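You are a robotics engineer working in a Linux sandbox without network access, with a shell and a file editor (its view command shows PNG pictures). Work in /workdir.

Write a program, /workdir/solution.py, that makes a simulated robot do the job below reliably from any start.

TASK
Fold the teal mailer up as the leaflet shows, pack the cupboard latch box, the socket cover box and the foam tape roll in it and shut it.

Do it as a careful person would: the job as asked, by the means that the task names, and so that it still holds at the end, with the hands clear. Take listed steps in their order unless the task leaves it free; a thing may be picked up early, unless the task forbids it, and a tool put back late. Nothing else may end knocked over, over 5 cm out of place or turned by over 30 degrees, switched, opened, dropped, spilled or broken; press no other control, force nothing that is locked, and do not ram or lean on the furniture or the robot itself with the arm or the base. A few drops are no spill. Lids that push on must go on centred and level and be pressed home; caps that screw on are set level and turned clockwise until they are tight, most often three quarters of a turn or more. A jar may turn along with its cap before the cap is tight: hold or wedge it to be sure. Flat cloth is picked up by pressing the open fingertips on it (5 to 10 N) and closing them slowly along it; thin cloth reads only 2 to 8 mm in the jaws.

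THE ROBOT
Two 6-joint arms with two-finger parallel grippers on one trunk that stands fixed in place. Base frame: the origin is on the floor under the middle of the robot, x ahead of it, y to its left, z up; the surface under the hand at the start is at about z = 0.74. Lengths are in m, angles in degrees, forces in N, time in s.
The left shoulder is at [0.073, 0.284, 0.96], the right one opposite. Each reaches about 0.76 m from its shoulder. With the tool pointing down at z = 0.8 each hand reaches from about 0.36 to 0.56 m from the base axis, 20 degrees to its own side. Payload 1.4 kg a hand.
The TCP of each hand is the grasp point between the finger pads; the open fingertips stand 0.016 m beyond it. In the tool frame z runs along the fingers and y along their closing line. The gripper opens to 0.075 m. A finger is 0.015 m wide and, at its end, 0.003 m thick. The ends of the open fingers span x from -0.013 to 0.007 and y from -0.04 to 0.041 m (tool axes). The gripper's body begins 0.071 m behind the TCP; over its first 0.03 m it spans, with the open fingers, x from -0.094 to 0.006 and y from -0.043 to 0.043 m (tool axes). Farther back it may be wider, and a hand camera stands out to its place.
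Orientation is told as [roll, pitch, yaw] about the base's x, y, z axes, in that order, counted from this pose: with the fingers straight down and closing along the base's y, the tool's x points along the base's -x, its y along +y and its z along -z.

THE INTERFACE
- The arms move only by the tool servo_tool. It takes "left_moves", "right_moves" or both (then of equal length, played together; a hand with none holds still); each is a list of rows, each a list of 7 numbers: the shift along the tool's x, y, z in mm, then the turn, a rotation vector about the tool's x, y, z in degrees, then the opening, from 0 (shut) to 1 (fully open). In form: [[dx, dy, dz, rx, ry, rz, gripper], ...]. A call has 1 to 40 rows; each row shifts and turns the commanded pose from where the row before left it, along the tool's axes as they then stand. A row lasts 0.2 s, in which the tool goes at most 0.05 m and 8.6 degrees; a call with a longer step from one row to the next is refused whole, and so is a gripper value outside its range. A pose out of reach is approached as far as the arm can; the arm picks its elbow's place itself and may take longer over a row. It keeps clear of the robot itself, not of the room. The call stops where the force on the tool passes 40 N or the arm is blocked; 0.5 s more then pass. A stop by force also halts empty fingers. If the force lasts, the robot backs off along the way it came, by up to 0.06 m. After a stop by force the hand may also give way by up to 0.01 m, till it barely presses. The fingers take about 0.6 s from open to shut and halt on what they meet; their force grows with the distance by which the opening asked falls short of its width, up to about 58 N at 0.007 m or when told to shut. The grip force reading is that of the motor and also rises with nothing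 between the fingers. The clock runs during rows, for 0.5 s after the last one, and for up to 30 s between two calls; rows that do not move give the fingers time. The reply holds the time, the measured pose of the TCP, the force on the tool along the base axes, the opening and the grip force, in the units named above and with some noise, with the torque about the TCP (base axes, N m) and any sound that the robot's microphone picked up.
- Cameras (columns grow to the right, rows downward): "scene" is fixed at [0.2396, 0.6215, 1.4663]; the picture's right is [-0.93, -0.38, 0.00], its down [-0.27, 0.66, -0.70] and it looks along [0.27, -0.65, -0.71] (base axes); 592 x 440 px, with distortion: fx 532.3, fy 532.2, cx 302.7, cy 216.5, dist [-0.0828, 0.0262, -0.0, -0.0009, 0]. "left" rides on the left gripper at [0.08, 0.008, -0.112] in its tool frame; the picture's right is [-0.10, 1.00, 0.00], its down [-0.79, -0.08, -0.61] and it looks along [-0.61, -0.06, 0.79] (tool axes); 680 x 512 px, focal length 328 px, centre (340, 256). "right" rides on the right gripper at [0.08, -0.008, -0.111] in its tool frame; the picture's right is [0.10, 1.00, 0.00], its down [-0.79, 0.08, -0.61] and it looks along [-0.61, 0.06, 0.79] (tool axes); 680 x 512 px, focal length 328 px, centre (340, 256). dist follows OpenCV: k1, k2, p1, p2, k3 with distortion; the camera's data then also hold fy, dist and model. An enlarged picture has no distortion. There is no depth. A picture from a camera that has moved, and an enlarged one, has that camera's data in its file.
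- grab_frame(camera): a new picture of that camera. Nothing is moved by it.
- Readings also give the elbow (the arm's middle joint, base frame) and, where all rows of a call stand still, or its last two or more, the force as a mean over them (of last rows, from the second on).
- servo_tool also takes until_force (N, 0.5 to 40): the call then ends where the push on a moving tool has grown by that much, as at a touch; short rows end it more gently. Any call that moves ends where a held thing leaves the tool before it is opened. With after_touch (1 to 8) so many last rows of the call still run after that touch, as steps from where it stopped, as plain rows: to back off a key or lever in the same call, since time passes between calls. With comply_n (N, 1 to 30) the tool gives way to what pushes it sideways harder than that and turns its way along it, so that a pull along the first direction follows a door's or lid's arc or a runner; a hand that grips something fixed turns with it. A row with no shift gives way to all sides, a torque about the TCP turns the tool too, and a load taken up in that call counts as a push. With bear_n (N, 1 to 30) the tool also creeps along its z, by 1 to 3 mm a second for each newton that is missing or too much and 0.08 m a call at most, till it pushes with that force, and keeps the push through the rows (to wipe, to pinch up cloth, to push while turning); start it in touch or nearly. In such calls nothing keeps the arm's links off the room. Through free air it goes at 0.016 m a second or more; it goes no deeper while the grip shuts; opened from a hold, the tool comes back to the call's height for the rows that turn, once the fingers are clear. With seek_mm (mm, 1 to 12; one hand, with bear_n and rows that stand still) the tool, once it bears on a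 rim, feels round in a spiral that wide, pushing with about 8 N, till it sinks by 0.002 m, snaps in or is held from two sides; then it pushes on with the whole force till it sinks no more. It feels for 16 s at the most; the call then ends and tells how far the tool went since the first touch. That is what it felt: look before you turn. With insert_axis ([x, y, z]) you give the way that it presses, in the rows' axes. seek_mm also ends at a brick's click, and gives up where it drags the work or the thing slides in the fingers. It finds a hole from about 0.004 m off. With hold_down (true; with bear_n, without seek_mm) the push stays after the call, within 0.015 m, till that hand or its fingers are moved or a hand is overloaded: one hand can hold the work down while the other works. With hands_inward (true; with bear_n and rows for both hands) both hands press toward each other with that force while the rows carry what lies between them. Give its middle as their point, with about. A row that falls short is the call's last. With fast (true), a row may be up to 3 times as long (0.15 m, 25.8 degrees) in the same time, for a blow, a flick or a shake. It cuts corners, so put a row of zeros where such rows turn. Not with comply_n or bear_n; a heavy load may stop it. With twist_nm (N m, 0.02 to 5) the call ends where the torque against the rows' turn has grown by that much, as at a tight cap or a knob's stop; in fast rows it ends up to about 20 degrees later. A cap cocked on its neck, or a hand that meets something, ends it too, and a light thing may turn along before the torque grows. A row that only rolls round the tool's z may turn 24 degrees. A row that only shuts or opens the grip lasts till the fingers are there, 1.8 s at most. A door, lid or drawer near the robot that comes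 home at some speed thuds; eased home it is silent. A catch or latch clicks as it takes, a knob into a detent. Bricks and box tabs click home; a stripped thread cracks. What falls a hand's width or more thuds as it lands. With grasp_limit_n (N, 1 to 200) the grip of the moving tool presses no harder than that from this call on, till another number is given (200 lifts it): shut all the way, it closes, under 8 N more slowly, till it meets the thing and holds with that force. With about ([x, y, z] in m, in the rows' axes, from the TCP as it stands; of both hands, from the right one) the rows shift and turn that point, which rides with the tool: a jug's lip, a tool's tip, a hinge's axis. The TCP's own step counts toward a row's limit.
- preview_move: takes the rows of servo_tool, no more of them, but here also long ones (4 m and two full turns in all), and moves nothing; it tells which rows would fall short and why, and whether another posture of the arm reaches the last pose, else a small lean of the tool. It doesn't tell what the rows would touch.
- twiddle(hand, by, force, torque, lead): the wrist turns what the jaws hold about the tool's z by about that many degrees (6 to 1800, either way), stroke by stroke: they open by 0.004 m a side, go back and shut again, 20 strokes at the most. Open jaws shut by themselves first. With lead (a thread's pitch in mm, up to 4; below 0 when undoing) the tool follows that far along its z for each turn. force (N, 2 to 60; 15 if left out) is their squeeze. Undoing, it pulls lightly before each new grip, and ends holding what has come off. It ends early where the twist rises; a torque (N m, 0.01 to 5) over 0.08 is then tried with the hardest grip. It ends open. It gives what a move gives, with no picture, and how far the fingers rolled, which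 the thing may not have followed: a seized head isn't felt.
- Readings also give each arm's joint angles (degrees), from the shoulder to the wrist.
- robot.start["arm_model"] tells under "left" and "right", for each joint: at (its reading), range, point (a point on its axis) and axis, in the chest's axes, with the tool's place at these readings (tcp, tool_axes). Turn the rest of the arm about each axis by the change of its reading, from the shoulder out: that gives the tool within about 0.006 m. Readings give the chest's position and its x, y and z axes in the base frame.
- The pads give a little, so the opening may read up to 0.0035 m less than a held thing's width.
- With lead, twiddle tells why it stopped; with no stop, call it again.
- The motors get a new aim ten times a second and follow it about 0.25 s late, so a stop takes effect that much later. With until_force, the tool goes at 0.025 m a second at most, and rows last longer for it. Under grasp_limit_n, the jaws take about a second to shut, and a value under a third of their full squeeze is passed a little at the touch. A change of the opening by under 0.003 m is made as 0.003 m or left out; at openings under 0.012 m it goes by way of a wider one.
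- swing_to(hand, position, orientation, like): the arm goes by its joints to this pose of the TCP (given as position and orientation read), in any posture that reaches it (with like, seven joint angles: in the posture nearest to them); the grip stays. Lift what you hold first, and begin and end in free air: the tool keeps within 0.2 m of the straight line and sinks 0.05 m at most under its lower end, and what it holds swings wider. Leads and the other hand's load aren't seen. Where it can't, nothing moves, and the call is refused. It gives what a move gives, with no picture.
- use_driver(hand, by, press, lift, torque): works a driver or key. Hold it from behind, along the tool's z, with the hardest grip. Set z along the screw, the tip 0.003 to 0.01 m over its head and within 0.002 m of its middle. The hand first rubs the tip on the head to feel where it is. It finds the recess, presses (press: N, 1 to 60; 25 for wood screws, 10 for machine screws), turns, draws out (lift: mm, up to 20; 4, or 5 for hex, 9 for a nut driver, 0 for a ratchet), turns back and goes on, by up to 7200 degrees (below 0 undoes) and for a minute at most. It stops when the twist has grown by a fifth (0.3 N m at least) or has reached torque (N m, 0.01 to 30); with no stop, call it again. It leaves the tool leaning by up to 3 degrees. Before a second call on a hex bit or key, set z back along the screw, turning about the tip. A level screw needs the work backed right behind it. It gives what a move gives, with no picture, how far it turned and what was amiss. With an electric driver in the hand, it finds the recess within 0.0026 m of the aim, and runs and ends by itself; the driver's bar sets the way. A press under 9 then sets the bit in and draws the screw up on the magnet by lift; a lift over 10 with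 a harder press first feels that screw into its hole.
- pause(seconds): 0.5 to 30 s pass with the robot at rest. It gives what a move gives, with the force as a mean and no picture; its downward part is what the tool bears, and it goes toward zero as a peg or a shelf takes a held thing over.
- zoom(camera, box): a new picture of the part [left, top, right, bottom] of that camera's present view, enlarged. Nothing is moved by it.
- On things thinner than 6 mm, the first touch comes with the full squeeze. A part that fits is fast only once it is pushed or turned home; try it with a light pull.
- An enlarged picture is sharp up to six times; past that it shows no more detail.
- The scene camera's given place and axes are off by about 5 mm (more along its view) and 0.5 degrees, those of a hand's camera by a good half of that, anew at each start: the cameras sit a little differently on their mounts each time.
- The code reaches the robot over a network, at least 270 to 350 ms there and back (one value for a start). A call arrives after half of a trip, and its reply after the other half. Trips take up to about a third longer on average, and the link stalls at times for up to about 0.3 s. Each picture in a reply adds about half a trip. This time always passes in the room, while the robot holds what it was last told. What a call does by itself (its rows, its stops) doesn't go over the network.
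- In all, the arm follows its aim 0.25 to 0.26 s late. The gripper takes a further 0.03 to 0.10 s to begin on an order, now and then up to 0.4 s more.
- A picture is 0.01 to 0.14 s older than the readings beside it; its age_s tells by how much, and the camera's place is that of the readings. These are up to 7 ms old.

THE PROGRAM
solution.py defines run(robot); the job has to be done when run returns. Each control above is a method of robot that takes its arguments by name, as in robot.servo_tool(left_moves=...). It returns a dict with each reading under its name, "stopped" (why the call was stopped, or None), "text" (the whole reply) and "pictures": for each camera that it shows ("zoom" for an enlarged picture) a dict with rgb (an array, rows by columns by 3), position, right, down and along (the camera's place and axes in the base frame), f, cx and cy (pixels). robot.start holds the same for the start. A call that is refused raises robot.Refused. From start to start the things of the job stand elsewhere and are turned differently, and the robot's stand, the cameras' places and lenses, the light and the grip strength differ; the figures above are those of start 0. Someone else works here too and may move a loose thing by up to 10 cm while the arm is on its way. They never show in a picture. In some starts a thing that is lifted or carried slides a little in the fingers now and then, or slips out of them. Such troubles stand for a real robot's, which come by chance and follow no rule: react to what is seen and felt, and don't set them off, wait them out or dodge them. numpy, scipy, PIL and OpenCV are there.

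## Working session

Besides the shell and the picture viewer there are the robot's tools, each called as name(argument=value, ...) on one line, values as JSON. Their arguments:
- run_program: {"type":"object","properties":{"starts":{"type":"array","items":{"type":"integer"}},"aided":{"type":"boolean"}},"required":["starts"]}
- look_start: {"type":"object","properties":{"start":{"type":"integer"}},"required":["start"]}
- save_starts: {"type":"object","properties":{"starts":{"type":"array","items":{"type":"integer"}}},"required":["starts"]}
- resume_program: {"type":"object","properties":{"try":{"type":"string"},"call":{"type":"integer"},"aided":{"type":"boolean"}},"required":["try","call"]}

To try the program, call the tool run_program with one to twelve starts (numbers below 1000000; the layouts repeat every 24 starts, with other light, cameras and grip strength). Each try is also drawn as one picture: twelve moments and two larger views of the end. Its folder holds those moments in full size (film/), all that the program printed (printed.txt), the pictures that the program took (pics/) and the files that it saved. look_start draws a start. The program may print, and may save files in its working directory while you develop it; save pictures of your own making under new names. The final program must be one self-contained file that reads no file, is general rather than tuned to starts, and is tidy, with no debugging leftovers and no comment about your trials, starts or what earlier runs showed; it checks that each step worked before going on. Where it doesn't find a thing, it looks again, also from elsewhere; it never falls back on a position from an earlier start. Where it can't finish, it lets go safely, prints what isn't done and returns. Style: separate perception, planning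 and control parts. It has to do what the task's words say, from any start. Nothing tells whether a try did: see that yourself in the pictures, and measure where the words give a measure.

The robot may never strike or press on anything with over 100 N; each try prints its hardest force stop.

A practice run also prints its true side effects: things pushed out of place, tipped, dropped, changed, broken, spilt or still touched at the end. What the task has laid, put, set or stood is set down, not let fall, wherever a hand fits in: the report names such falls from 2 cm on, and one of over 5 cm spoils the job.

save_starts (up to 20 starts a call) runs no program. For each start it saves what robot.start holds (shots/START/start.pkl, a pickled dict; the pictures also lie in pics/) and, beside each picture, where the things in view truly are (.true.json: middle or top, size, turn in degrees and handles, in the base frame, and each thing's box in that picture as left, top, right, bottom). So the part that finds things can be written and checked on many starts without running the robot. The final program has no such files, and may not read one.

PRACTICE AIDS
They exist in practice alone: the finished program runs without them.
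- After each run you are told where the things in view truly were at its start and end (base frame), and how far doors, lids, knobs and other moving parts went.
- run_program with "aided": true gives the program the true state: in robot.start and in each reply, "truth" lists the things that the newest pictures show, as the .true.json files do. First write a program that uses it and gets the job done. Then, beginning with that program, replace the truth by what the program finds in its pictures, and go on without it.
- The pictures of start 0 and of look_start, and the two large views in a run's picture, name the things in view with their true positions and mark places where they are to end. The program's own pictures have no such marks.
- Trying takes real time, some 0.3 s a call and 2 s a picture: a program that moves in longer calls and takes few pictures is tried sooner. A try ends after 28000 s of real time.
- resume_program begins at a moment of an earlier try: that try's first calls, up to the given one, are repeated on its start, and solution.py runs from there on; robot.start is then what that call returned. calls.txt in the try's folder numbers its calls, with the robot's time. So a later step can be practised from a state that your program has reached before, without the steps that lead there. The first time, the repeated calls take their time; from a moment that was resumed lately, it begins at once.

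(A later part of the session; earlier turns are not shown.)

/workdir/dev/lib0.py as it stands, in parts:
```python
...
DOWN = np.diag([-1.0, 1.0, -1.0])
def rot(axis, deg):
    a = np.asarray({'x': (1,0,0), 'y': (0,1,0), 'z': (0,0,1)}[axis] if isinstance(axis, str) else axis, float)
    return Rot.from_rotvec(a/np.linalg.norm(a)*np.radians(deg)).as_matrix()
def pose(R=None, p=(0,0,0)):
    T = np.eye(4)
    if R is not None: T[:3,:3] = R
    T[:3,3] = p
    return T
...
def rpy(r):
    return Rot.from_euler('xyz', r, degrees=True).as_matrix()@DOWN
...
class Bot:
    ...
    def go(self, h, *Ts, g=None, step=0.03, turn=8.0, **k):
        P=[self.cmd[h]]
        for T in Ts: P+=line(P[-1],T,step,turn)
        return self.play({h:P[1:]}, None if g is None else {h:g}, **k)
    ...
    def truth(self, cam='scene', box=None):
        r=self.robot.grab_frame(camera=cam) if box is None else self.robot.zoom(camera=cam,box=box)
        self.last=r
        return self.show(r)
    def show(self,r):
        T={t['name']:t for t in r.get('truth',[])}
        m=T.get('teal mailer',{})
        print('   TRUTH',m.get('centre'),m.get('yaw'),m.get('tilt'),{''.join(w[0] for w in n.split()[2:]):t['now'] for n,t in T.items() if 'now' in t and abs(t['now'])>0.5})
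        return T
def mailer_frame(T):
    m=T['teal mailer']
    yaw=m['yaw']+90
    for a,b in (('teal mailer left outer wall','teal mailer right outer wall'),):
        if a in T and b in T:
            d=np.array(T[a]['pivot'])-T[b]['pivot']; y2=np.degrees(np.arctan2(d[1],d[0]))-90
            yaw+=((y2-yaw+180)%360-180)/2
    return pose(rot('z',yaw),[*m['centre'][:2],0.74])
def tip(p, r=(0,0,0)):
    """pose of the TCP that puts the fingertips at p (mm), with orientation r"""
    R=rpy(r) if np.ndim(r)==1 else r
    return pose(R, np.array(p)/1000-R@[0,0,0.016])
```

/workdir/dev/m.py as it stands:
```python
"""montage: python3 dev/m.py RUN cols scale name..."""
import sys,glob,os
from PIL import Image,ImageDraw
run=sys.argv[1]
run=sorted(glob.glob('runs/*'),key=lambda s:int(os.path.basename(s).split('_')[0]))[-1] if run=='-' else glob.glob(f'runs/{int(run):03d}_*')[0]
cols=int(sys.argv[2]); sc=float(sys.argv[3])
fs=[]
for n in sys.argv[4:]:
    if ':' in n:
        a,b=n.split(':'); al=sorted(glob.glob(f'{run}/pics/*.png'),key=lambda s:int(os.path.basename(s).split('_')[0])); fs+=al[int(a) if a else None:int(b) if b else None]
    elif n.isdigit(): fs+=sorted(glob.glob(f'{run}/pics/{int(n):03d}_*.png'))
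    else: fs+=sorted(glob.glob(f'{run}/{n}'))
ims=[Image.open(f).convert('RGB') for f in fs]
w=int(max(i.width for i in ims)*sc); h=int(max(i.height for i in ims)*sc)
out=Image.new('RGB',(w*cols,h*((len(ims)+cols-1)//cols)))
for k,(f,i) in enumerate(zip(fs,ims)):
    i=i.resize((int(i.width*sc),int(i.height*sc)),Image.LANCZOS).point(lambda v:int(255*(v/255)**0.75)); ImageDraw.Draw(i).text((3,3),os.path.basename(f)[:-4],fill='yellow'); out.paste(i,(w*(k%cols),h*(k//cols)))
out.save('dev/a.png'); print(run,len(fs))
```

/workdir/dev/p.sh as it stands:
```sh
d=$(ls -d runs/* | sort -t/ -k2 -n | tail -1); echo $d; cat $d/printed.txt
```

View /workdir/dev/a.png

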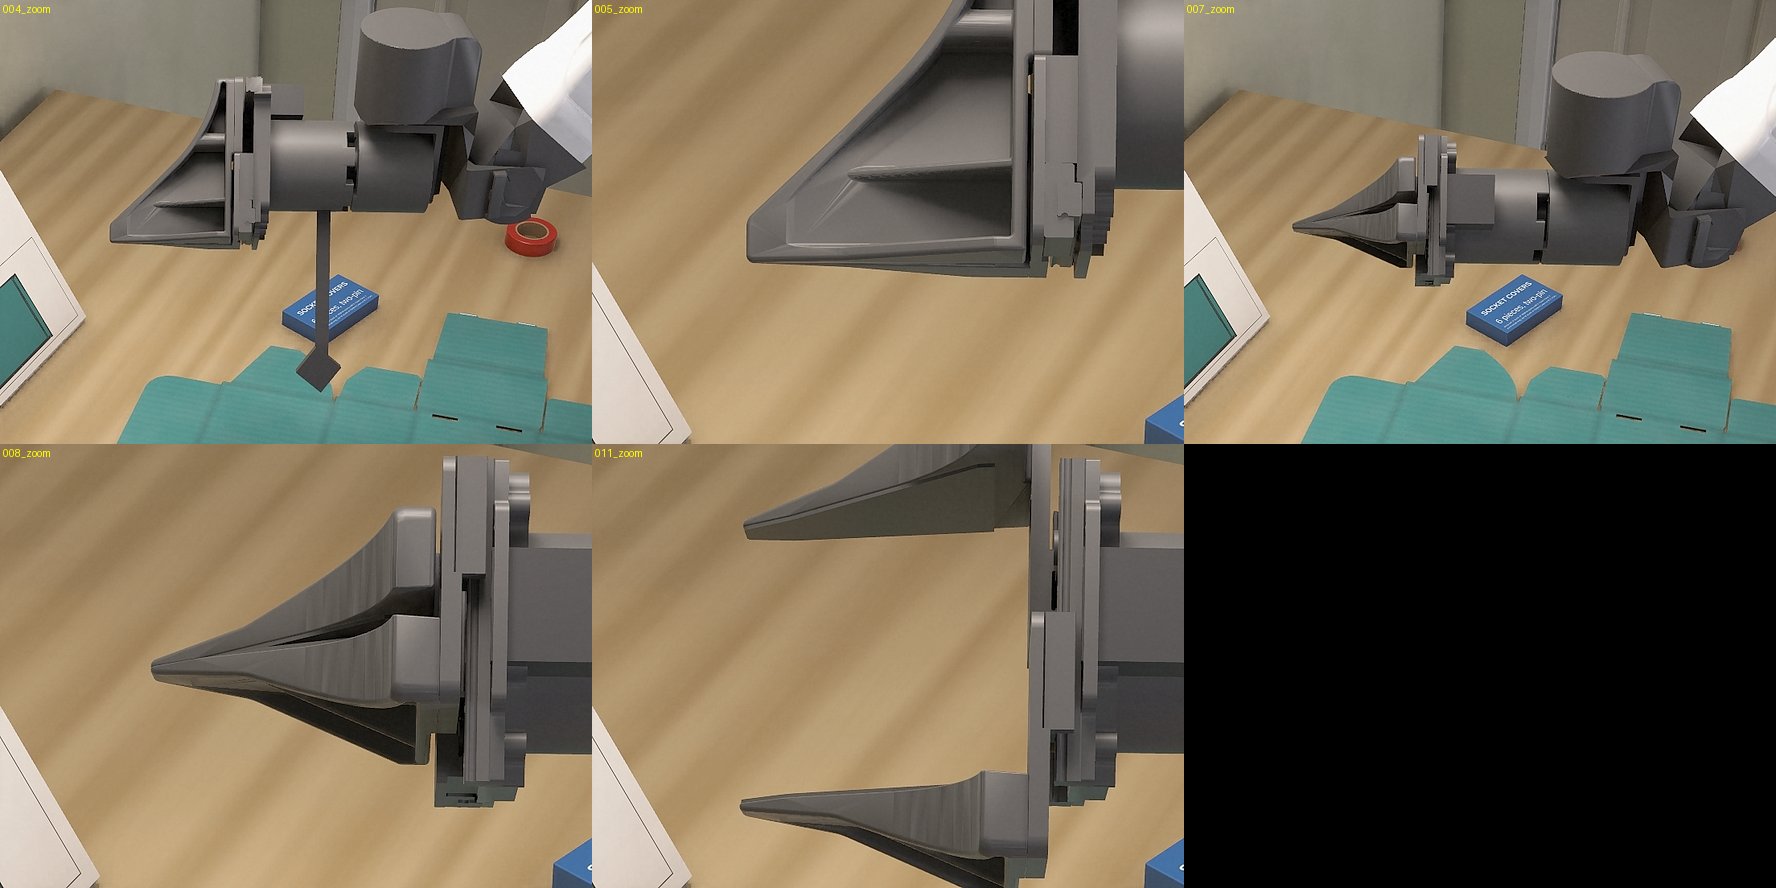

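```bash
cd /workdir; python3 dev/m.py - 3 0.9 8:12; sed -i 's/; cat \$d\/printed.txt//' dev/p.sh
```

```text
runs/006_start0 4
```

View /workdir/dev/a.png

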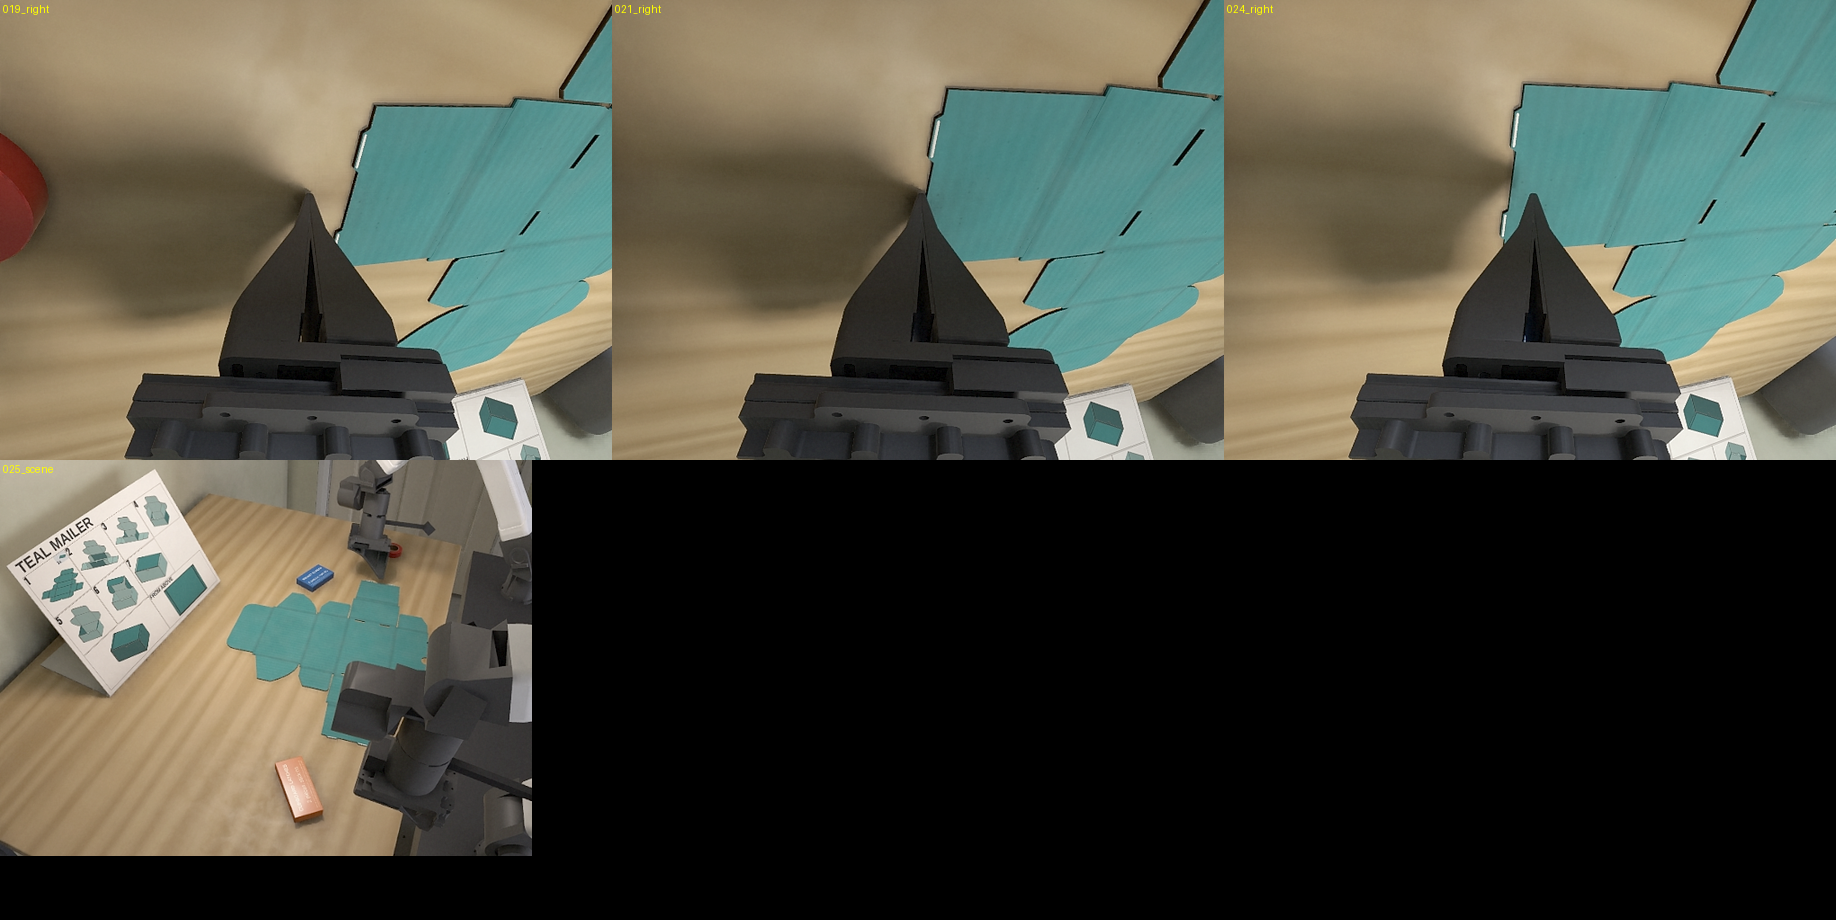

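```bash
cd /workdir; cat > dev/exp3.py <<'E'
def run(robot):
    b=Bot(robot)
    M=mailer_frame(b.show(robot.start))
    r=(35,0,0)
    b.go('right',M@tip([0,-265,60],r),g=0)
    L=(-20,-10,-20)
    b.go('left',M@tip([0,40,150],L),g=0)
    b.go('left',M@tip([0,40,20],L),M@tip([0,40,-15],L),step=0.01)
    b.go('right',M@tip([0,-258,-2],r),step=0.01)
    b.go('right',M@tip([0,-228,-1],r),step=0.005)
    b.truth('right')
    b.go('right',M@tip([0,-228,25],r),step=0.005)
    b.truth('right')
    b.go('right',M@tip([0,-200,25],r),step=0.005)
    b.truth('right')
    b.go('right',M@tip([0,-150,35],r),step=0.01)
    b.truth('right')
    b.go('right',M@tip([0,-220,35],r),step=0.02)
    b.truth('right')
    b.go('right',M@tip([0,-150,35],r),M@tip([0,-100,55],r),step=0.01)
    b.truth('right')
    b.go('right',M@tip([0,-200,45],r),step=0.02)
    b.truth('right')
    robot.pause(seconds=10)
    b.truth('right')
    b.truth()
E
cat dev/lib0.py dev/exp3.py > solution.py
```

```text
(no output)
```

run_program(starts=[10], aided=true)

```text
start 10: the program ran to its end; ended at 42 s after 21 calls; force stops 0; side effects: kit mailer is still touched; picture: runs/007_start10/film.png
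truly, at the start (base frame, m): teal mailer middle [0.379, -0.05, 0.741], turned -86.0 degrees; cupboard latch box middle [0.507, 0.376, 0.749], turned -176.0 degrees; teal mailer inside top [0.382, -0.049, 0.743], turned -86.0 degrees; socket cover box middle [0.301, -0.363, 0.748], turned 26.0 degrees; foam tape roll middle [0.462, -0.394, 0.748], turned 134.0 degrees; teal mailer left front ear middle [0.281, 0.057, 0.741], turned to -0.0 degrees (shut 90.0, open 0.0); teal mailer right inner wall middle [0.394, -0.258, 0.741], turned to 0.0 degrees (shut 90.0, open 0.0); teal mailer right wall top middle [0.391, -0.219, 0.741], turned to 0.0 degrees (shut 90.0, open 0.0); teal mailer front wall middle [0.289, -0.056, 0.741], turned to -0.0 degrees (shut 90.0, open 0.0); teal mailer right outer wall middle [0.388, -0.179, 0.741], turned to -0.0 degrees (shut 90.0, open 0.0); teal mailer left outer wall middle [0.369, 0.08, 0.741], turned to -0.0 degrees (shut 90.0, open 0.0); teal mailer right front ear middle [0.298, -0.17, 0.741], turned to -0.0 degrees (shut 90.0, open 0.0); teal mailer left wall top middle [0.366, 0.12, 0.741], turned to 0.0 degrees (shut 90.0, open 0.0); teal mailer left inner wall middle [0.363, 0.159, 0.741], turned to 0.0 degrees (shut 90.0, open 0.0); teal mailer right back ear middle [0.476, -0.157, 0.741], turned to 0.0 degrees (shut 90.0, open 0.0); teal mailer left back ear middle [0.459, 0.071, 0.741], turned to 0.0 degrees (shut 90.0, open 0.0)
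truly, at the end (base frame, m): teal mailer middle [0.379, -0.05, 0.741], turned -86.0 degrees; cupboard latch box middle [0.507, 0.376, 0.749], turned -176.0 degrees; teal mailer inside top [0.383, -0.05, 0.743], turned -86.0 degrees; socket cover box middle [0.301, -0.363, 0.748], turned 26.0 degrees; foam tape roll middle [0.462, -0.394, 0.748], turned 134.0 degrees; teal mailer right inner wall middle [0.394, -0.259, 0.742], turned to -0.0 degrees (shut 90.0, open 0.0); teal mailer right wall top middle [0.391, -0.219, 0.742], turned to -0.0 degrees (shut 90.0, open 0.0); teal mailer left outer wall middle [0.369, 0.08, 0.741], turned to 0.0 degrees (shut 90.0, open 0.0); teal mailer right outer wall middle [0.388, -0.18, 0.741], turned to 0.0 degrees (shut 90.0, open 0.0); teal mailer back wall middle [0.469, -0.043, 0.741], turned to 0.0 degrees (shut 90.0, open 0.0); teal mailer front wall middle [0.289, -0.057, 0.741], turned to 0.0 degrees (shut 90.0, open 0.0); teal mailer left back ear middle [0.459, 0.07, 0.741], turned to 0.0 degrees (shut 90.0, open 0.0); teal mailer left front ear middle [0.282, 0.057, 0.742], turned to 0.0 degrees (shut 90.0, open 0.0); teal mailer left wall top middle [0.366, 0.119, 0.742], turned to -0.0 degrees (shut 90.0, open 0.0); teal mailer right back ear middle [0.476, -0.157, 0.742], turned to 0.0 degrees (shut 90.0, open 0.0); teal mailer right front ear middle [0.298, -0.17, 0.742], turned to 0.0 degrees (shut 90.0, open 0.0)
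truly, parts that move: teal mailer left front ear turns from 90 (shut) to 0 (open) degrees: -0 at the start, -0 to -0 on the way, 0 at the end; teal mailer right inner wall turns from 90 (shut) to 0 (open) degrees: 0 at the start, 0 to 0 on the way, -0 at the end; teal mailer right wall top turns from 90 (shut) to 0 (open) degrees: 0 at the start, 0 to 0 on the way, -0 at the end; teal mailer front wall turns from 90 (shut) to 0 (open) degrees: -0 at the start, -0 to -0 on the way, 0 at the end; teal mailer right outer wall turns from 90 (shut) to 0 (open) degrees: -0 at the start, -0 to -0 on the way, 0 at the end; teal mailer left outer wall turns from 90 (shut) to 0 (open) degrees: -0 at the start, -0 to -0 on the way, 0 at the end; teal mailer right front ear turns from 90 (shut) to 0 (open) degrees: -0 at the start, -0 to -0 on the way, 0 at the end; teal mailer left wall top turns from 90 (shut) to 0 (open) degrees: 0 at the start, 0 to 0 on the way, -0 at the end
   TRUTH [0.379, -0.05, 0.741] -86.0 0 {}
t=1.9 r cmd [ 398.1 -323.5  813.1] [35.  0.  4.] d [-0.2  0.   1.7] F [-5.6, 2.3, 2.1] w 0.0 []
t=3.6 l cmd [375.2  -4.1 904.8] [-20. -10. -16.] d [-1.4  0.4  0.3] F [-7.9, 4.0, -1.4] w 0.0 []
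t=8.0 l cmd [375.2  -4.1 739.8] [-20. -10. -16.] d [-0.3 -2.3 21.5] F [-2.4, 2.4, 9.9] w 0.0 []
t=10.3 r cmd [ 397.6 -316.5  751.1] [35.  0.  4.] d [ 1.4 -1.4  6.8] F [-2.2, -0.5, 3.6] w 0.0 []
t=12.6 r cmd [ 395.5 -286.6  752.1] [35.  0.  4.] d [  6.4 -14.4   6.3] F [3.7, -6.4, 2.6] w 0.0 []
   TRUTH [0.379, -0.05, 0.741] -86.0 0 {}
t=15.2 r cmd [ 395.5 -286.6  778.1] [35.  0.  4.] d [-0.9 -3.4 -4. ] F [0.1, -1.7, -1.0] w 0.0 []
   TRUTH [0.379, -0.05, 0.741] -86.0 0 {}
t=17.8 r cmd [ 393.6 -258.7  778.1] [35.  0.  4.] d [-1.1 -2.  -1.6] F [5.2, -2.5, -2.6] w 0.0 []
   TRUTH [0.379, -0.05, 0.741] -86.0 0 {}
t=20.4 r cmd [ 390.1 -208.8  788.1] [35.  0.  4.] d [-0.9 -1.8 -2.3] F [2.9, -1.0, -1.8] w 0.0 []
   TRUTH [0.379, -0.05, 0.741] -86.0 0 {}
t=22.6 r cmd [ 395.  -278.6  788.1] [35.  0.  4.] d [-0.3  2.2  2. ] F [-7.4, 3.8, 1.1] w 0.0 []
   TRUTH [0.379, -0.05, 0.741] -86.0 0 {}
t=26.8 r cmd [ 386.6 -158.9  808.1] [35.  0.  4.] d [-1.1 -2.1 -1.1] F [6.2, -2.2, -1.1] w 0.0 []
   TRUTH [0.379, -0.05, 0.741] -86.0 0 {}
t=29.4 r cmd [ 393.6 -258.7  798.1] [35.  0.  4.] d [0.6 0.9 2.1] F [-7.5, 2.5, 1.9] w 0.0 []
   TRUTH [0.379, -0.05, 0.741] -86.0 0 {}
   TRUTH [0.379, -0.05, 0.741] -86.0 0 {}
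   TRUTH [0.379, -0.05, 0.741] -86.0 0 {}
```

```bash
cd /workdir; python3 dev/m.py - 3 0.7 3:
```

```text
runs/007_start10 9
```

View /workdir/dev/a.png

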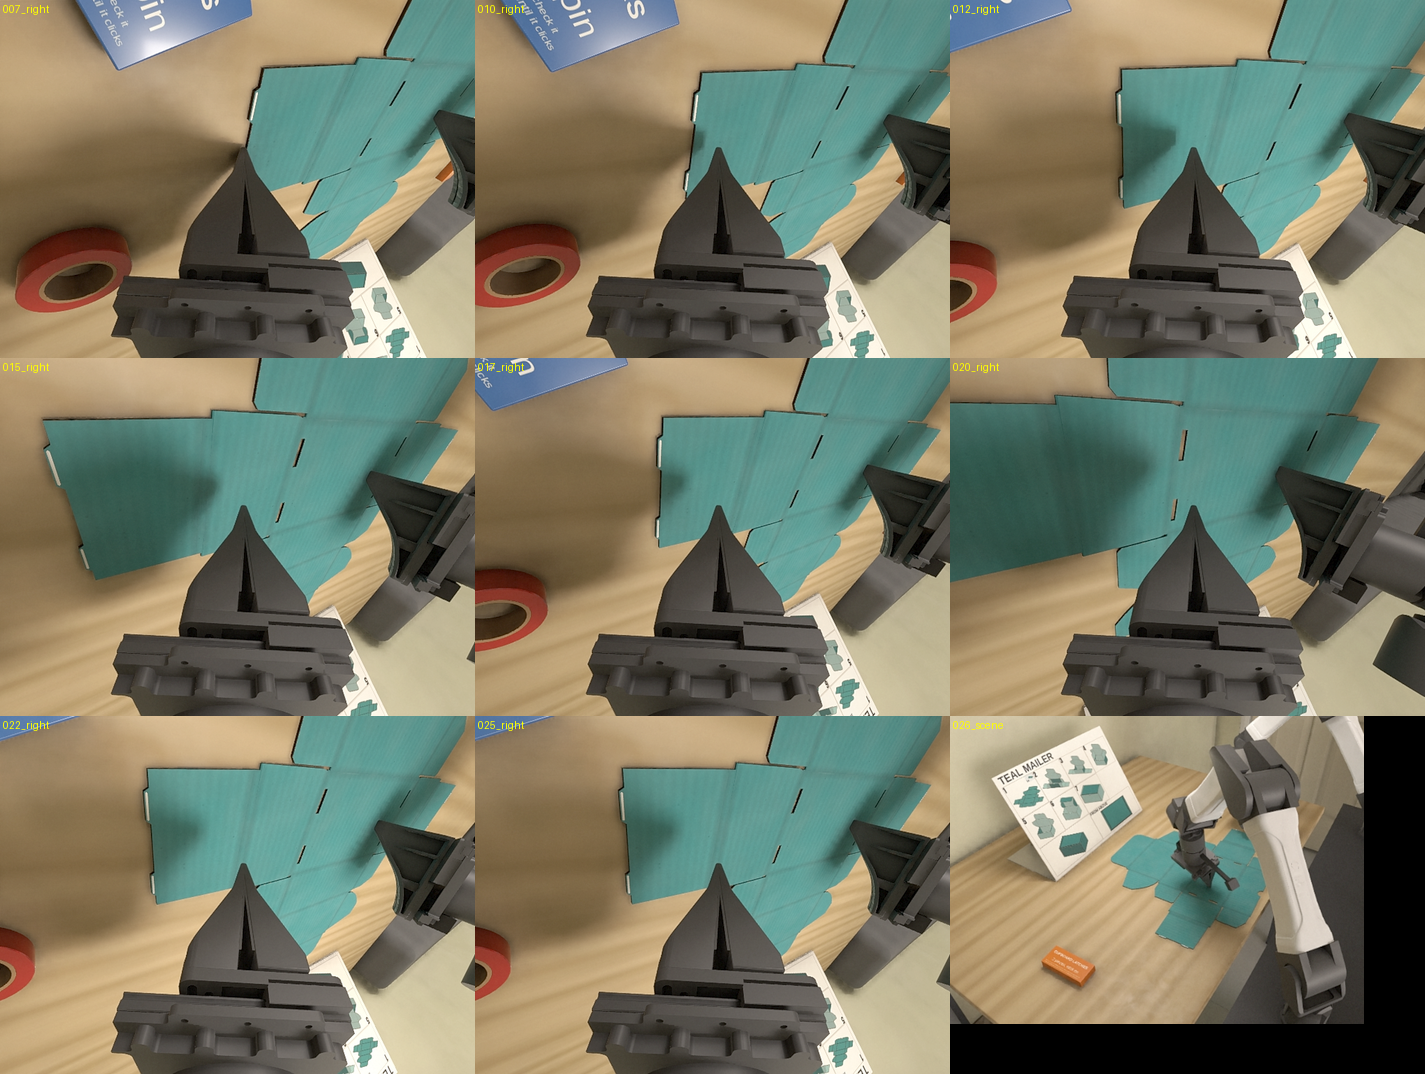

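```bash
cd /workdir; cat >> dev/lib0.py <<'E'
def ftip(p, r, g=0, side=-1, x=0.0):
    """pose of the TCP that puts one finger's tip (side = sign of tool y) at p (mm)"""
    R=rpy(r) if np.ndim(r)==1 else r
    return pose(R, np.array(p)/1000-R@[x,side*g*0.0375,0.016])
E
cat > dev/exp3.py <<'E'
def run(robot):
    b=Bot(robot)
    M=mailer_frame(b.show(robot.start))
    L=(-20,-10,-20)
    b.go('left',M@tip([0,40,150],L),g=0)
    b.go('left',M@tip([0,40,20],L),M@tip([0,40,-15],L),step=0.01)
    for r,g in (((0,0,0),0),((15,0,0),0),((15,0,0),.4),((35,0,0),.4),((55,0,0),.4)):
        print('---',r,g)
        F=lambda y,z: M@ftip([0,y,z],r,g)
        b.go('right',F(-262,40),g=g,quiet=True)
        b.go('right',F(-258,-3),F(-226,-2),step=0.006)
        b.go('right',F(-226,22),step=0.004)
        T=b.truth('right')
        b.go('right',F(-262,22),quiet=True)
E
cat dev/lib0.py dev/exp3.py > solution.py
```

```text
(no output)
```

run_program(starts=[10], aided=true)

```text
start 10: the program ran to its end; ended at 52 s after 27 calls; force stops 0; side effects: kit mailer is still touched; picture: runs/008_start10/film.png
truly, at the start (base frame, m): teal mailer middle [0.379, -0.05, 0.741], turned -86.0 degrees; cupboard latch box middle [0.507, 0.376, 0.749], turned -176.0 degrees; teal mailer inside top [0.382, -0.049, 0.743], turned -86.0 degrees; socket cover box middle [0.301, -0.363, 0.748], turned 26.0 degrees; foam tape roll middle [0.462, -0.394, 0.748], turned 134.0 degrees; teal mailer left front ear middle [0.281, 0.057, 0.741], turned to -0.0 degrees (shut 90.0, open 0.0); teal mailer right inner wall middle [0.394, -0.258, 0.741], turned to 0.0 degrees (shut 90.0, open 0.0); teal mailer right wall top middle [0.391, -0.219, 0.741], turned to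 0.0 degrees (shut 90.0, open 0.0); teal mailer front wall middle [0.289, -0.056, 0.741], turned to -0.0 degrees (shut 90.0, open 0.0); teal mailer right outer wall middle [0.388, -0.179, 0.741], turned to -0.0 degrees (shut 90.0, open 0.0); teal mailer left outer wall middle [0.369, 0.08, 0.741], turned to -0.0 degrees (shut 90.0, open 0.0); teal mailer right front ear middle [0.298, -0.17, 0.741], turned to -0.0 degrees (shut 90.0, open 0.0); teal mailer left wall top middle [0.366, 0.12, 0.741], turned to 0.0 degrees (shut 90.0, open 0.0); teal mailer left inner wall middle [0.363, 0.159, 0.741], turned to 0.0 degrees (shut 90.0, open 0.0); teal mailer right back ear middle [0.476, -0.157, 0.741], turned to 0.0 degrees (shut 90.0, open 0.0); teal mailer left back ear middle [0.459, 0.071, 0.741], turned to 0.0 degrees (shut 90.0, open 0.0)
truly, at the end (base frame, m): teal mailer middle [0.379, -0.05, 0.741], turned -86.0 degrees; cupboard latch box middle [0.507, 0.376, 0.749], turned -176.0 degrees; teal mailer inside top [0.383, -0.05, 0.743], turned -86.0 degrees; socket cover box middle [0.301, -0.363, 0.748], turned 26.0 degrees; foam tape roll middle [0.462, -0.394, 0.748], turned 134.0 degrees; teal mailer right inner wall middle [0.394, -0.258, 0.743], turned to 1.2 degrees (shut 90.0, open 0.0); teal mailer left outer wall middle [0.369, 0.08, 0.742], turned to 0.0 degrees (shut 90.0, open 0.0); teal mailer right wall top middle [0.391, -0.219, 0.742], turned to 1.1 degrees (shut 90.0, open 0.0); teal mailer back wall middle [0.469, -0.043, 0.741], turned to 0.0 degrees (shut 90.0, open 0.0); teal mailer front wall middle [0.289, -0.057, 0.742], turned to 0.0 degrees (shut 90.0, open 0.0); teal mailer left back ear middle [0.459, 0.07, 0.742], turned to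 0.0 degrees (shut 90.0, open 0.0); teal mailer left front ear middle [0.282, 0.057, 0.742], turned to 0.0 degrees (shut 90.0, open 0.0); teal mailer left wall top middle [0.366, 0.119, 0.742], turned to -0.0 degrees (shut 90.0, open 0.0); teal mailer right outer wall middle [0.388, -0.18, 0.742], turned to 0.1 degrees (shut 90.0, open 0.0); teal mailer left inner wall middle [0.363, 0.158, 0.742], turned to -0.0 degrees (shut 90.0, open 0.0); teal mailer right front ear middle [0.298, -0.17, 0.742], turned to -0.0 degrees (shut 90.0, open 0.0)
truly, parts that move: teal mailer left front ear turns from 90 (shut) to 0 (open) degrees: -0 at the start, -0 to -0 on the way, 0 at the end; teal mailer right inner wall turns from 90 (shut) to 0 (open) degrees: 0 at the start, 0 to 3.1 on the way, 1.2 at the end; teal mailer right wall top turns from 90 (shut) to 0 (open) degrees: 0 at the start, 0 to 3.4 on the way, 1.1 at the end; teal mailer front wall turns from 90 (shut) to 0 (open) degrees: -0 at the start, -0 to 0.1 on the way, 0 at the end; teal mailer right outer wall turns from 90 (shut) to 0 (open) degrees: -0 at the start, -0 to 4.6 on the way, 0.1 at the end; teal mailer left outer wall turns from 90 (shut) to 0 (open) degrees: -0 at the start, -0 to -0 on the way, 0 at the end; teal mailer right front ear turns from 90 (shut) to 0 (open) degrees: -0 at the start, -0 to -0 on the way, -0 at the end; teal mailer left wall top turns from 90 (shut) to 0 (open) degrees: 0 at the start, 0 to 0 on the way, -0 at the end
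   TRUTH [0.379, -0.05, 0.741] -86.0 0 {}
t=1.5 l cmd [375.2  -4.1 904.8] [-20. -10. -16.] d [-0.9 -0.2  1.5] F [-3.5, 1.3, 0.5] w 0.0 []
t=6.0 l cmd [375.2  -4.1 739.8] [-20. -10. -16.] d [-0.  -1.8 21.6] F [-2.7, 2.3, 11.9] w 0.0 []
--- (0, 0, 0) 0
t=11.8 r cmd [ 394.8 -275.4  754. ] [0. 0. 4.] d [  2.5 -16.2   1.2] F [-7.3, -4.8, 2.9] w 0.0 []
t=14.1 r cmd [ 394.8 -275.4  778. ] [0. 0. 4.] d [  1.7 -15.   -2.6] F [-0.5, -2.2, -2.8] w 0.0 []
   TRUTH [0.379, -0.05, 0.741] -86.0 0 {'riw': 3.1, 'rwt': 3.4, 'row': 4.2}
--- (15, 0, 0) 0
t=20.8 r cmd [ 395.  -279.6  753.5] [15.  0.  4.] d [  4.4 -15.3   3.2] F [-7.2, -3.8, 3.0] w 0.0 []
t=22.9 r cmd [ 395.  -279.6  777.5] [15.  0.  4.] d [  3.7 -14.8  -4.2] F [1.9, -2.5, -1.5] w 0.0 []
   TRUTH [0.379, -0.05, 0.741] -86.0 0 {'riw': 2.2, 'rwt': 2.5, 'row': 4.3}
--- (15, 0, 0) 0.4
t=29.9 r cmd [ 394.  -265.1  757.3] [15.  0.  4.] d [  3.1 -13.7   2.8] F [1.8, -3.0, 2.0] w 0.0302 []
t=32.2 r cmd [ 394.  -265.1  781.3] [15.  0.  4.] d [  2.1 -12.8  -4.6] F [-0.3, -2.2, -2.3] w 0.03 []
   TRUTH [0.379, -0.05, 0.741] -86.0 0 {'riw': 2.2, 'rwt': 2.6, 'row': 4.6}
--- (35, 0, 0) 0.4
t=39.2 r cmd [ 394.5 -272.3  759.7] [35.  0.  4.] d [  6.5 -14.3   7.1] F [2.1, -7.2, 3.6] w 0.03 []
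t=41.4 r cmd [ 394.5 -272.3  783.7] [35.  0.  4.] d [  5.4 -13.4  -5.1] F [-3.0, -1.6, 0.5] w 0.0302 []
   TRUTH [0.379, -0.05, 0.741] -86.0 0 {'riw': 2.1, 'rwt': 2.4, 'row': 3.1}
--- (55, 0, 0) 0.4
t=48.4 r cmd [ 395.1 -279.9  759.5] [55.  0.  4.] d [  6.  -15.4  10.6] F [5.3, -10.7, 5.4] w 0.03 []
t=50.5 r cmd [ 395.1 -279.9  783.5] [55.  0.  4.] d [  5.6 -14.3  -6.5] F [3.7, -5.6, -2.4] w 0.0302 []
   TRUTH [0.379, -0.05, 0.741] -86.0 0 {'riw': 1.6, 'rwt': 1.7, 'row': 0.9}
```

```bash
cd /workdir; python3 dev/m.py - 3 0.7 3:
```

```text
runs/008_start10 5
```

```bash
cd /workdir; cat >> dev/lib0.py <<'E'
def ori(yaw=0, rx=0, ry=0):
    """fingers down, turned by yaw, then leaned about the frame's x and y"""
    return rot('y',ry)@rot('x',rx)@rot('z',yaw)@DOWN
E
cat > dev/exp3.py <<'E'
def run(robot):
    b=Bot(robot)
    T=b.show(robot.start)
    M=mailer_frame(T)
    if abs(M[1,3]+0.05)<0.003:
        L=(-20,-10,-20)
        b.go('left',M@tip([0,70,150],L),g=0,quiet=True)
        b.go('left',M@tip([0,70,20],L),M@tip([0,70,-15],L),step=0.01,quiet=True)
        r,g=(20,0,0),0
        F=lambda y,z: M@ftip([0,y,z],r,g)
        b.go('right',F(-262,40),g=g,quiet=True)
        b.go('right',F(-258,-3),F(-232,-2),F(-230,25),F(-220,55),step=0.006)
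        b.truth('right')
        for p in ([(-180,55)],[(-140,55)],[(-200,55)],[(-100,55)],[(-200,55)],[(-100,55),(-55,50)],[(-100,55),(-200,55)]):
            b.go('right',*[F(*q) for q in p],step=0.015)
            b.truth('right')
        robot.pause(seconds=10)
        b.truth('right')
    else:
        L=(-30,-10,-20)
        b.go('left',M@tip([20,85,150],L),g=0,quiet=True)
        b.go('left',M@tip([20,85,20],L),M@tip([20,85,-15],L),step=0.01,quiet=True)
        r=ori(90,0,-15)
        F=lambda x,z: M@ftip([x,-40,z],r,0)
        A=lambda a,R: F(-54-R*np.cos(np.radians(a)),R*np.sin(np.radians(a)))
        b.go('right',F(-145,150),F(-145,40),g=0,quiet=True)
        b.go('right',F(-142,-3),F(-116,-2),A(15,63),A(30,63),step=0.006)
        b.truth('right')
        for p in ([A(50,60),A(70,50)],[A(20,70)],[A(50,55),A(90,55)],[A(50,55),A(30,70)],[A(50,55),A(90,55),A(120,55)],[A(90,55),A(50,55),A(30,70)],[A(50,55),A(90,55),A(120,55),A(155,55)],[A(120,55),A(90,55),A(50,55),A(30,70)]):
            b.go('right',*p,step=0.015)
            b.truth('right')
        robot.pause(seconds=10)
        b.truth('right')
E
cat dev/lib0.py dev/exp3.py > solution.py
```

```text
(no output)
```

run_program(starts=[10,23], aided=true)

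```text
start 10: the program ran to its end; ended at 45 s after 21 calls; force stops 0; side effects: kit mailer is still touched; picture: runs/009_start10/film.png
truly, at the start (base frame, m): teal mailer middle [0.379, -0.05, 0.741], turned -86.0 degrees; cupboard latch box middle [0.507, 0.376, 0.749], turned -176.0 degrees; teal mailer inside top [0.382, -0.049, 0.743], turned -86.0 degrees; socket cover box middle [0.301, -0.363, 0.748], turned 26.0 degrees; foam tape roll middle [0.462, -0.394, 0.748], turned 134.0 degrees; teal mailer left front ear middle [0.281, 0.057, 0.741], turned to -0.0 degrees (shut 90.0, open 0.0); teal mailer right inner wall middle [0.394, -0.258, 0.741], turned to 0.0 degrees (shut 90.0, open 0.0); teal mailer right wall top middle [0.391, -0.219, 0.741], turned to 0.0 degrees (shut 90.0, open 0.0); teal mailer front wall middle [0.289, -0.056, 0.741], turned to -0.0 degrees (shut 90.0, open 0.0); teal mailer right outer wall middle [0.388, -0.179, 0.741], turned to -0.0 degrees (shut 90.0, open 0.0); teal mailer left outer wall middle [0.369, 0.08, 0.741], turned to -0.0 degrees (shut 90.0, open 0.0); teal mailer right front ear middle [0.298, -0.17, 0.741], turned to -0.0 degrees (shut 90.0, open 0.0); teal mailer left wall top middle [0.366, 0.12, 0.741], turned to 0.0 degrees (shut 90.0, open 0.0); teal mailer left inner wall middle [0.363, 0.159, 0.741], turned to 0.0 degrees (shut 90.0, open 0.0); teal mailer right back ear middle [0.476, -0.157, 0.741], turned to 0.0 degrees (shut 90.0, open 0.0); teal mailer left back ear middle [0.459, 0.071, 0.741], turned to 0.0 degrees (shut 90.0, open 0.0)
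truly, at the end (base frame, m): teal mailer middle [0.379, -0.05, 0.741], turned -86.0 degrees; cupboard latch box middle [0.507, 0.376, 0.749], turned -176.0 degrees; teal mailer inside top [0.383, -0.05, 0.743], turned -86.0 degrees; socket cover box middle [0.301, -0.363, 0.748], turned 26.0 degrees; foam tape roll middle [0.462, -0.394, 0.748], turned 134.0 degrees; teal mailer left outer wall middle [0.369, 0.079, 0.741], turned to 0.0 degrees (shut 90.0, open 0.0); teal mailer right inner wall middle [0.394, -0.259, 0.743], turned to 0.6 degrees (shut 90.0, open 0.0); teal mailer right wall top middle [0.391, -0.22, 0.742], turned to 0.8 degrees (shut 90.0, open 0.0); teal mailer left wall top middle [0.366, 0.119, 0.742], turned to -0.0 degrees (shut 90.0, open 0.0); teal mailer left back ear middle [0.459, 0.07, 0.742], turned to 0.0 degrees (shut 90.0, open 0.0); teal mailer left front ear middle [0.282, 0.057, 0.742], turned to 0.0 degrees (shut 90.0, open 0.0); teal mailer right outer wall middle [0.388, -0.18, 0.742], turned to 0.1 degrees (shut 90.0, open 0.0); teal mailer back wall middle [0.469, -0.044, 0.741], turned to 0.0 degrees (shut 90.0, open 0.0); teal mailer front wall middle [0.289, -0.057, 0.741], turned to 0.0 degrees (shut 90.0, open 0.0); teal mailer left inner wall middle [0.363, 0.158, 0.742], turned to -0.0 degrees (shut 90.0, open 0.0); teal mailer right back ear middle [0.476, -0.157, 0.742], turned to -0.0 degrees (shut 90.0, open 0.0)
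truly, parts that move: teal mailer left front ear turns from 90 (shut) to 0 (open) degrees: -0 at the start, -0 to -0 on the way, 0 at the end; teal mailer right inner wall turns from 90 (shut) to 0 (open) degrees: 0 at the start, 0 to 0.6 on the way, 0.6 at the end; teal mailer right wall top turns from 90 (shut) to 0 (open) degrees: 0 at the start, 0 to 0.8 on the way, 0.8 at the end; teal mailer front wall turns from 90 (shut) to 0 (open) degrees: -0 at the start, -0 to -0 on the way, 0 at the end; teal mailer right outer wall turns from 90 (shut) to 0 (open) degrees: -0 at the start, -0 to 0.1 on the way, 0.1 at the end; teal mailer left outer wall turns from 90 (shut) to 0 (open) degrees: -0 at the start, -0 to -0 on the way, 0 at the end; teal mailer right front ear turns from 90 (shut) to 0 (open) degrees: -0 at the start, -0 to -0 on the way, -0 at the end; teal mailer left wall top turns from 90 (shut) to 0 (open) degrees: 0 at the start, 0 to 0 on the way, -0 at the end
   TRUTH [0.379, -0.05, 0.741] -86.0 0 {}
t=13.8 r cmd [ 394.7 -274.9  810. ] [20.  0.  4.] d [-1.  -3.3 -4.9] F [-0.6, -0.4, -1.1] w 0.0 []
   TRUTH [0.379, -0.05, 0.741] -86.0 0 {'riw': 0.6, 'rwt': 0.8}
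t=15.7 r cmd [ 391.9 -235.   810. ] [20.  0.  4.] d [-1.3 -1.1 -1.5] F [6.7, -0.4, -2.9] w 0.0 []
   TRUTH [0.379, -0.05, 0.741] -86.0 0 {'riw': 0.6, 'rwt': 0.8}
t=17.7 r cmd [ 389.1 -195.1  810. ] [20.  0.  4.] d [-0.9 -2.3 -2.4] F [2.5, -0.3, -0.7] w 0.0 []
   TRUTH [0.379, -0.05, 0.741] -86.0 0 {'rwt': 0.8, 'riw': 0.6}
t=20.0 r cmd [ 393.3 -255.   810. ] [20.  0.  4.] d [0.8 0.8 0.2] F [-0.7, 0.4, 0.6] w 0.0 []
   TRUTH [0.379, -0.05, 0.741] -86.0 0 {'riw': 0.6, 'rwt': 0.8}
t=22.8 r cmd [ 386.4 -155.2  810. ] [20.  0.  4.] d [-2.2 -2.2 -1.5] F [-4.1, -1.8, 0.1] w 0.0 []
   TRUTH [0.379, -0.05, 0.741] -86.0 0 {'rwt': 0.8, 'riw': 0.6}
t=25.5 r cmd [ 393.3 -255.   810. ] [20.  0.  4.] d [-0.9  0.1 -0.5] F [-7.4, 1.1, 0.9] w 0.0 []
   TRUTH [0.379, -0.05, 0.741] -86.0 0 {'riw': 0.6, 'rwt': 0.8}
t=29.1 r cmd [ 383.2 -110.3  805. ] [20.  0.  4.] d [-2.  -1.6  0.7] F [-3.2, -1.5, 0.7] w 0.0 []
   TRUTH [0.379, -0.05, 0.741] -86.0 0 {'rwt': 0.8}
t=32.7 r cmd [ 393.3 -255.   810. ] [20.  0.  4.] d [ 0.9 -0.9 -0.1] F [-5.1, 0.9, 0.4] w 0.0 []
   TRUTH [0.379, -0.05, 0.741] -86.0 0 {'riw': 0.6, 'rwt': 0.8}
   TRUTH [0.379, -0.05, 0.741] -86.0 0 {'riw': 0.6, 'rwt': 0.8}

start 23: the program ran to its end; ended at 48 s after 23 calls; force stops 0; side effects: kit mailer is still touched; picture: runs/009_start23/film.png
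truly, at the start (base frame, m): teal mailer middle [0.397, -0.02, 0.741], turned -88.0 degrees; cupboard latch box middle [0.389, 0.371, 0.749], turned -125.0 degrees; teal mailer inside top [0.401, -0.02, 0.743], turned -88.0 degrees; socket cover box middle [0.255, -0.246, 0.748], turned 110.0 degrees; foam tape roll middle [0.523, -0.362, 0.748], turned 160.0 degrees; teal mailer right inner wall middle [0.404, -0.229, 0.741], turned to 0.0 degrees (shut 90.0, open 0.0); teal mailer right wall top middle [0.403, -0.19, 0.741], turned to 0.0 degrees (shut 90.0, open 0.0); teal mailer right front ear middle [0.312, -0.137, 0.741], turned to -0.0 degrees (shut 90.0, open 0.0); teal mailer right outer wall middle [0.402, -0.15, 0.741], turned to -0.0 degrees (shut 90.0, open 0.0); teal mailer left front ear middle [0.305, 0.091, 0.741], turned to -0.0 degrees (shut 90.0, open 0.0); teal mailer right back ear middle [0.49, -0.132, 0.741], turned to 0.0 degrees (shut 90.0, open 0.0); teal mailer front wall middle [0.307, -0.023, 0.741], turned to 0.0 degrees (shut 90.0, open 0.0); teal mailer left outer wall middle [0.393, 0.109, 0.741], turned to -0.0 degrees (shut 90.0, open 0.0); teal mailer left wall top middle [0.392, 0.149, 0.741], turned to 0.0 degrees (shut 90.0, open 0.0); teal mailer left inner wall middle [0.391, 0.188, 0.741], turned to 0.0 degrees (shut 90.0, open 0.0); teal mailer back wall middle [0.488, -0.018, 0.741], turned to -0.0 degrees (shut 90.0, open 0.0)
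truly, at the end (base frame, m): teal mailer middle [0.403, -0.023, 0.741], turned -86.0 degrees; cupboard latch box middle [0.389, 0.371, 0.749], turned -125.0 degrees; teal mailer inside top [0.407, -0.022, 0.743], turned -86.0 degrees; socket cover box middle [0.255, -0.246, 0.748], turned 110.0 degrees; foam tape roll middle [0.523, -0.362, 0.748], turned 160.0 degrees; teal mailer left outer wall middle [0.393, 0.107, 0.742], turned to 0.0 degrees (shut 90.0, open 0.0); teal mailer front wall middle [0.313, -0.029, 0.742], turned to 0.0 degrees (shut 90.0, open 0.0); teal mailer left back ear middle [0.483, 0.098, 0.742], turned to 0.0 degrees (shut 90.0, open 0.0); teal mailer left wall top middle [0.39, 0.147, 0.742], turned to -0.0 degrees (shut 90.0, open 0.0); teal mailer right front ear middle [0.322, -0.143, 0.742], turned to -0.0 degrees (shut 90.0, open 0.0); teal mailer left front ear middle [0.305, 0.084, 0.742], turned to 0.0 degrees (shut 90.0, open 0.0); teal mailer left inner wall middle [0.387, 0.186, 0.742], turned to -0.0 degrees (shut 90.0, open 0.0); teal mailer back wall middle [0.493, -0.016, 0.741], turned to 0.0 degrees (shut 90.0, open 0.0); teal mailer left lid wing middle [0.573, 0.1, 0.742], turned to 0.0 degrees (shut 90.0, open 0.0); teal mailer right outer wall middle [0.412, -0.152, 0.742], turned to -0.0 degrees (shut 90.0, open 0.0); teal mailer lid middle [0.582, -0.009, 0.742], turned to -0.0 degrees (shut 90.0, open 0.0)
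truly, parts that move: teal mailer right inner wall turns from 90 (shut) to 0 (open) degrees: 0 at the start, 0 to 0 on the way, -0 at the end; teal mailer right wall top turns from 90 (shut) to 0 (open) degrees: 0 at the start, 0 to 0 on the way, 0 at the end; teal mailer right front ear turns from 90 (shut) to 0 (open) degrees: -0 at the start, -0 to -0 on the way, -0 at the end; teal mailer right outer wall turns from 90 (shut) to 0 (open) degrees: -0 at the start, -0 to -0 on the way, -0 at the end; teal mailer left front ear turns from 90 (shut) to 0 (open) degrees: -0 at the start, -0 to -0 on the way, 0 at the end; teal mailer right back ear turns from 90 (shut) to 0 (open) degrees: 0 at the start, 0 to 0 on the way, -0 at the end; teal mailer front wall turns from 90 (shut) to 0 (open) degrees: 0 at the start, 0 to 0 on the way, 0 at the end; teal mailer left outer wall turns from 90 (shut) to 0 (open) degrees: -0 at the start, -0 to -0 on the way, 0 at the end
   TRUTH [0.397, -0.02, 0.741] -88.0 0 {}
t=15.4 r cmd [285.7 -63.8 787. ] [-15.    0.   91.9] d [-2.8  0.9 -3.9] F [0.0, -0.7, -1.7] w 0.0 []
   TRUTH [0.403, -0.022, 0.741] -86.0 0 {}
t=17.4 r cmd [323.1 -62.5 802.4] [-15.    0.   91.9] d [-0.   0.4  0.9] F [-1.8, -2.1, 0.3] w 0.0 []
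   TRUTH [0.403, -0.022, 0.741] -86.0 0 {}
t=19.5 r cmd [274.5 -64.1 779.4] [-15.    0.   91.9] d [ 0.4  0.9 -1.7] F [1.2, -0.5, 0.0] w 0.0 []
   TRUTH [0.403, -0.022, 0.741] -86.0 0 {}
t=22.0 r cmd [340.2 -61.9 810.5] [-15.    0.   91.9] d [1.5 0.  0.3] F [-2.2, -2.8, -0.4] w 0.0 []
   TRUTH [0.403, -0.022, 0.741] -86.0 0 {}
t=24.3 r cmd [279.6 -64.  790.5] [-15.    0.   91.9] d [ 0.9 -1.5 -2.8] F [1.4, 2.0, -1.5] w 0.0 []
   TRUTH [0.403, -0.022, 0.741] -86.0 0 {}
t=27.0 r cmd [367.7 -61.  803.1] [-15.    0.   91.9] d [ 1.6 -1.1  0.1] F [-5.6, -5.0, 1.2] w 0.0 []
   TRUTH [0.403, -0.022, 0.741] -86.0 0 {}
t=29.6 r cmd [279.6 -64.  790.5] [-15.    0.   91.9] d [ 1.4 -0.8 -0.3] F [1.4, 1.3, 0.0] w 0.0 []
   TRUTH [0.403, -0.022, 0.741] -86.0 0 {}
t=32.9 r cmd [390.  -60.3 778.7] [-15.    0.   91.9] d [-1.3 -1.2 -0.1] F [-1.5, -1.6, 0.7] w 0.0 []
   TRUTH [0.403, -0.022, 0.741] -86.0 0 {}
t=36.2 r cmd [279.6 -64.  790.5] [-15.    0.   91.9] d [ 0.6  0.3 -2.3] F [2.4, -0.7, 1.9] w 0.0 []
   TRUTH [0.403, -0.022, 0.741] -86.0 0 {}
   TRUTH [0.403, -0.023, 0.741] -86.0 0 {}
```

```bash
cd /workdir; ls runs
```

```text
002_start1
004_start0
005_start0
006_start0
007_start10
008_start10
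009_start10
009_start23
```

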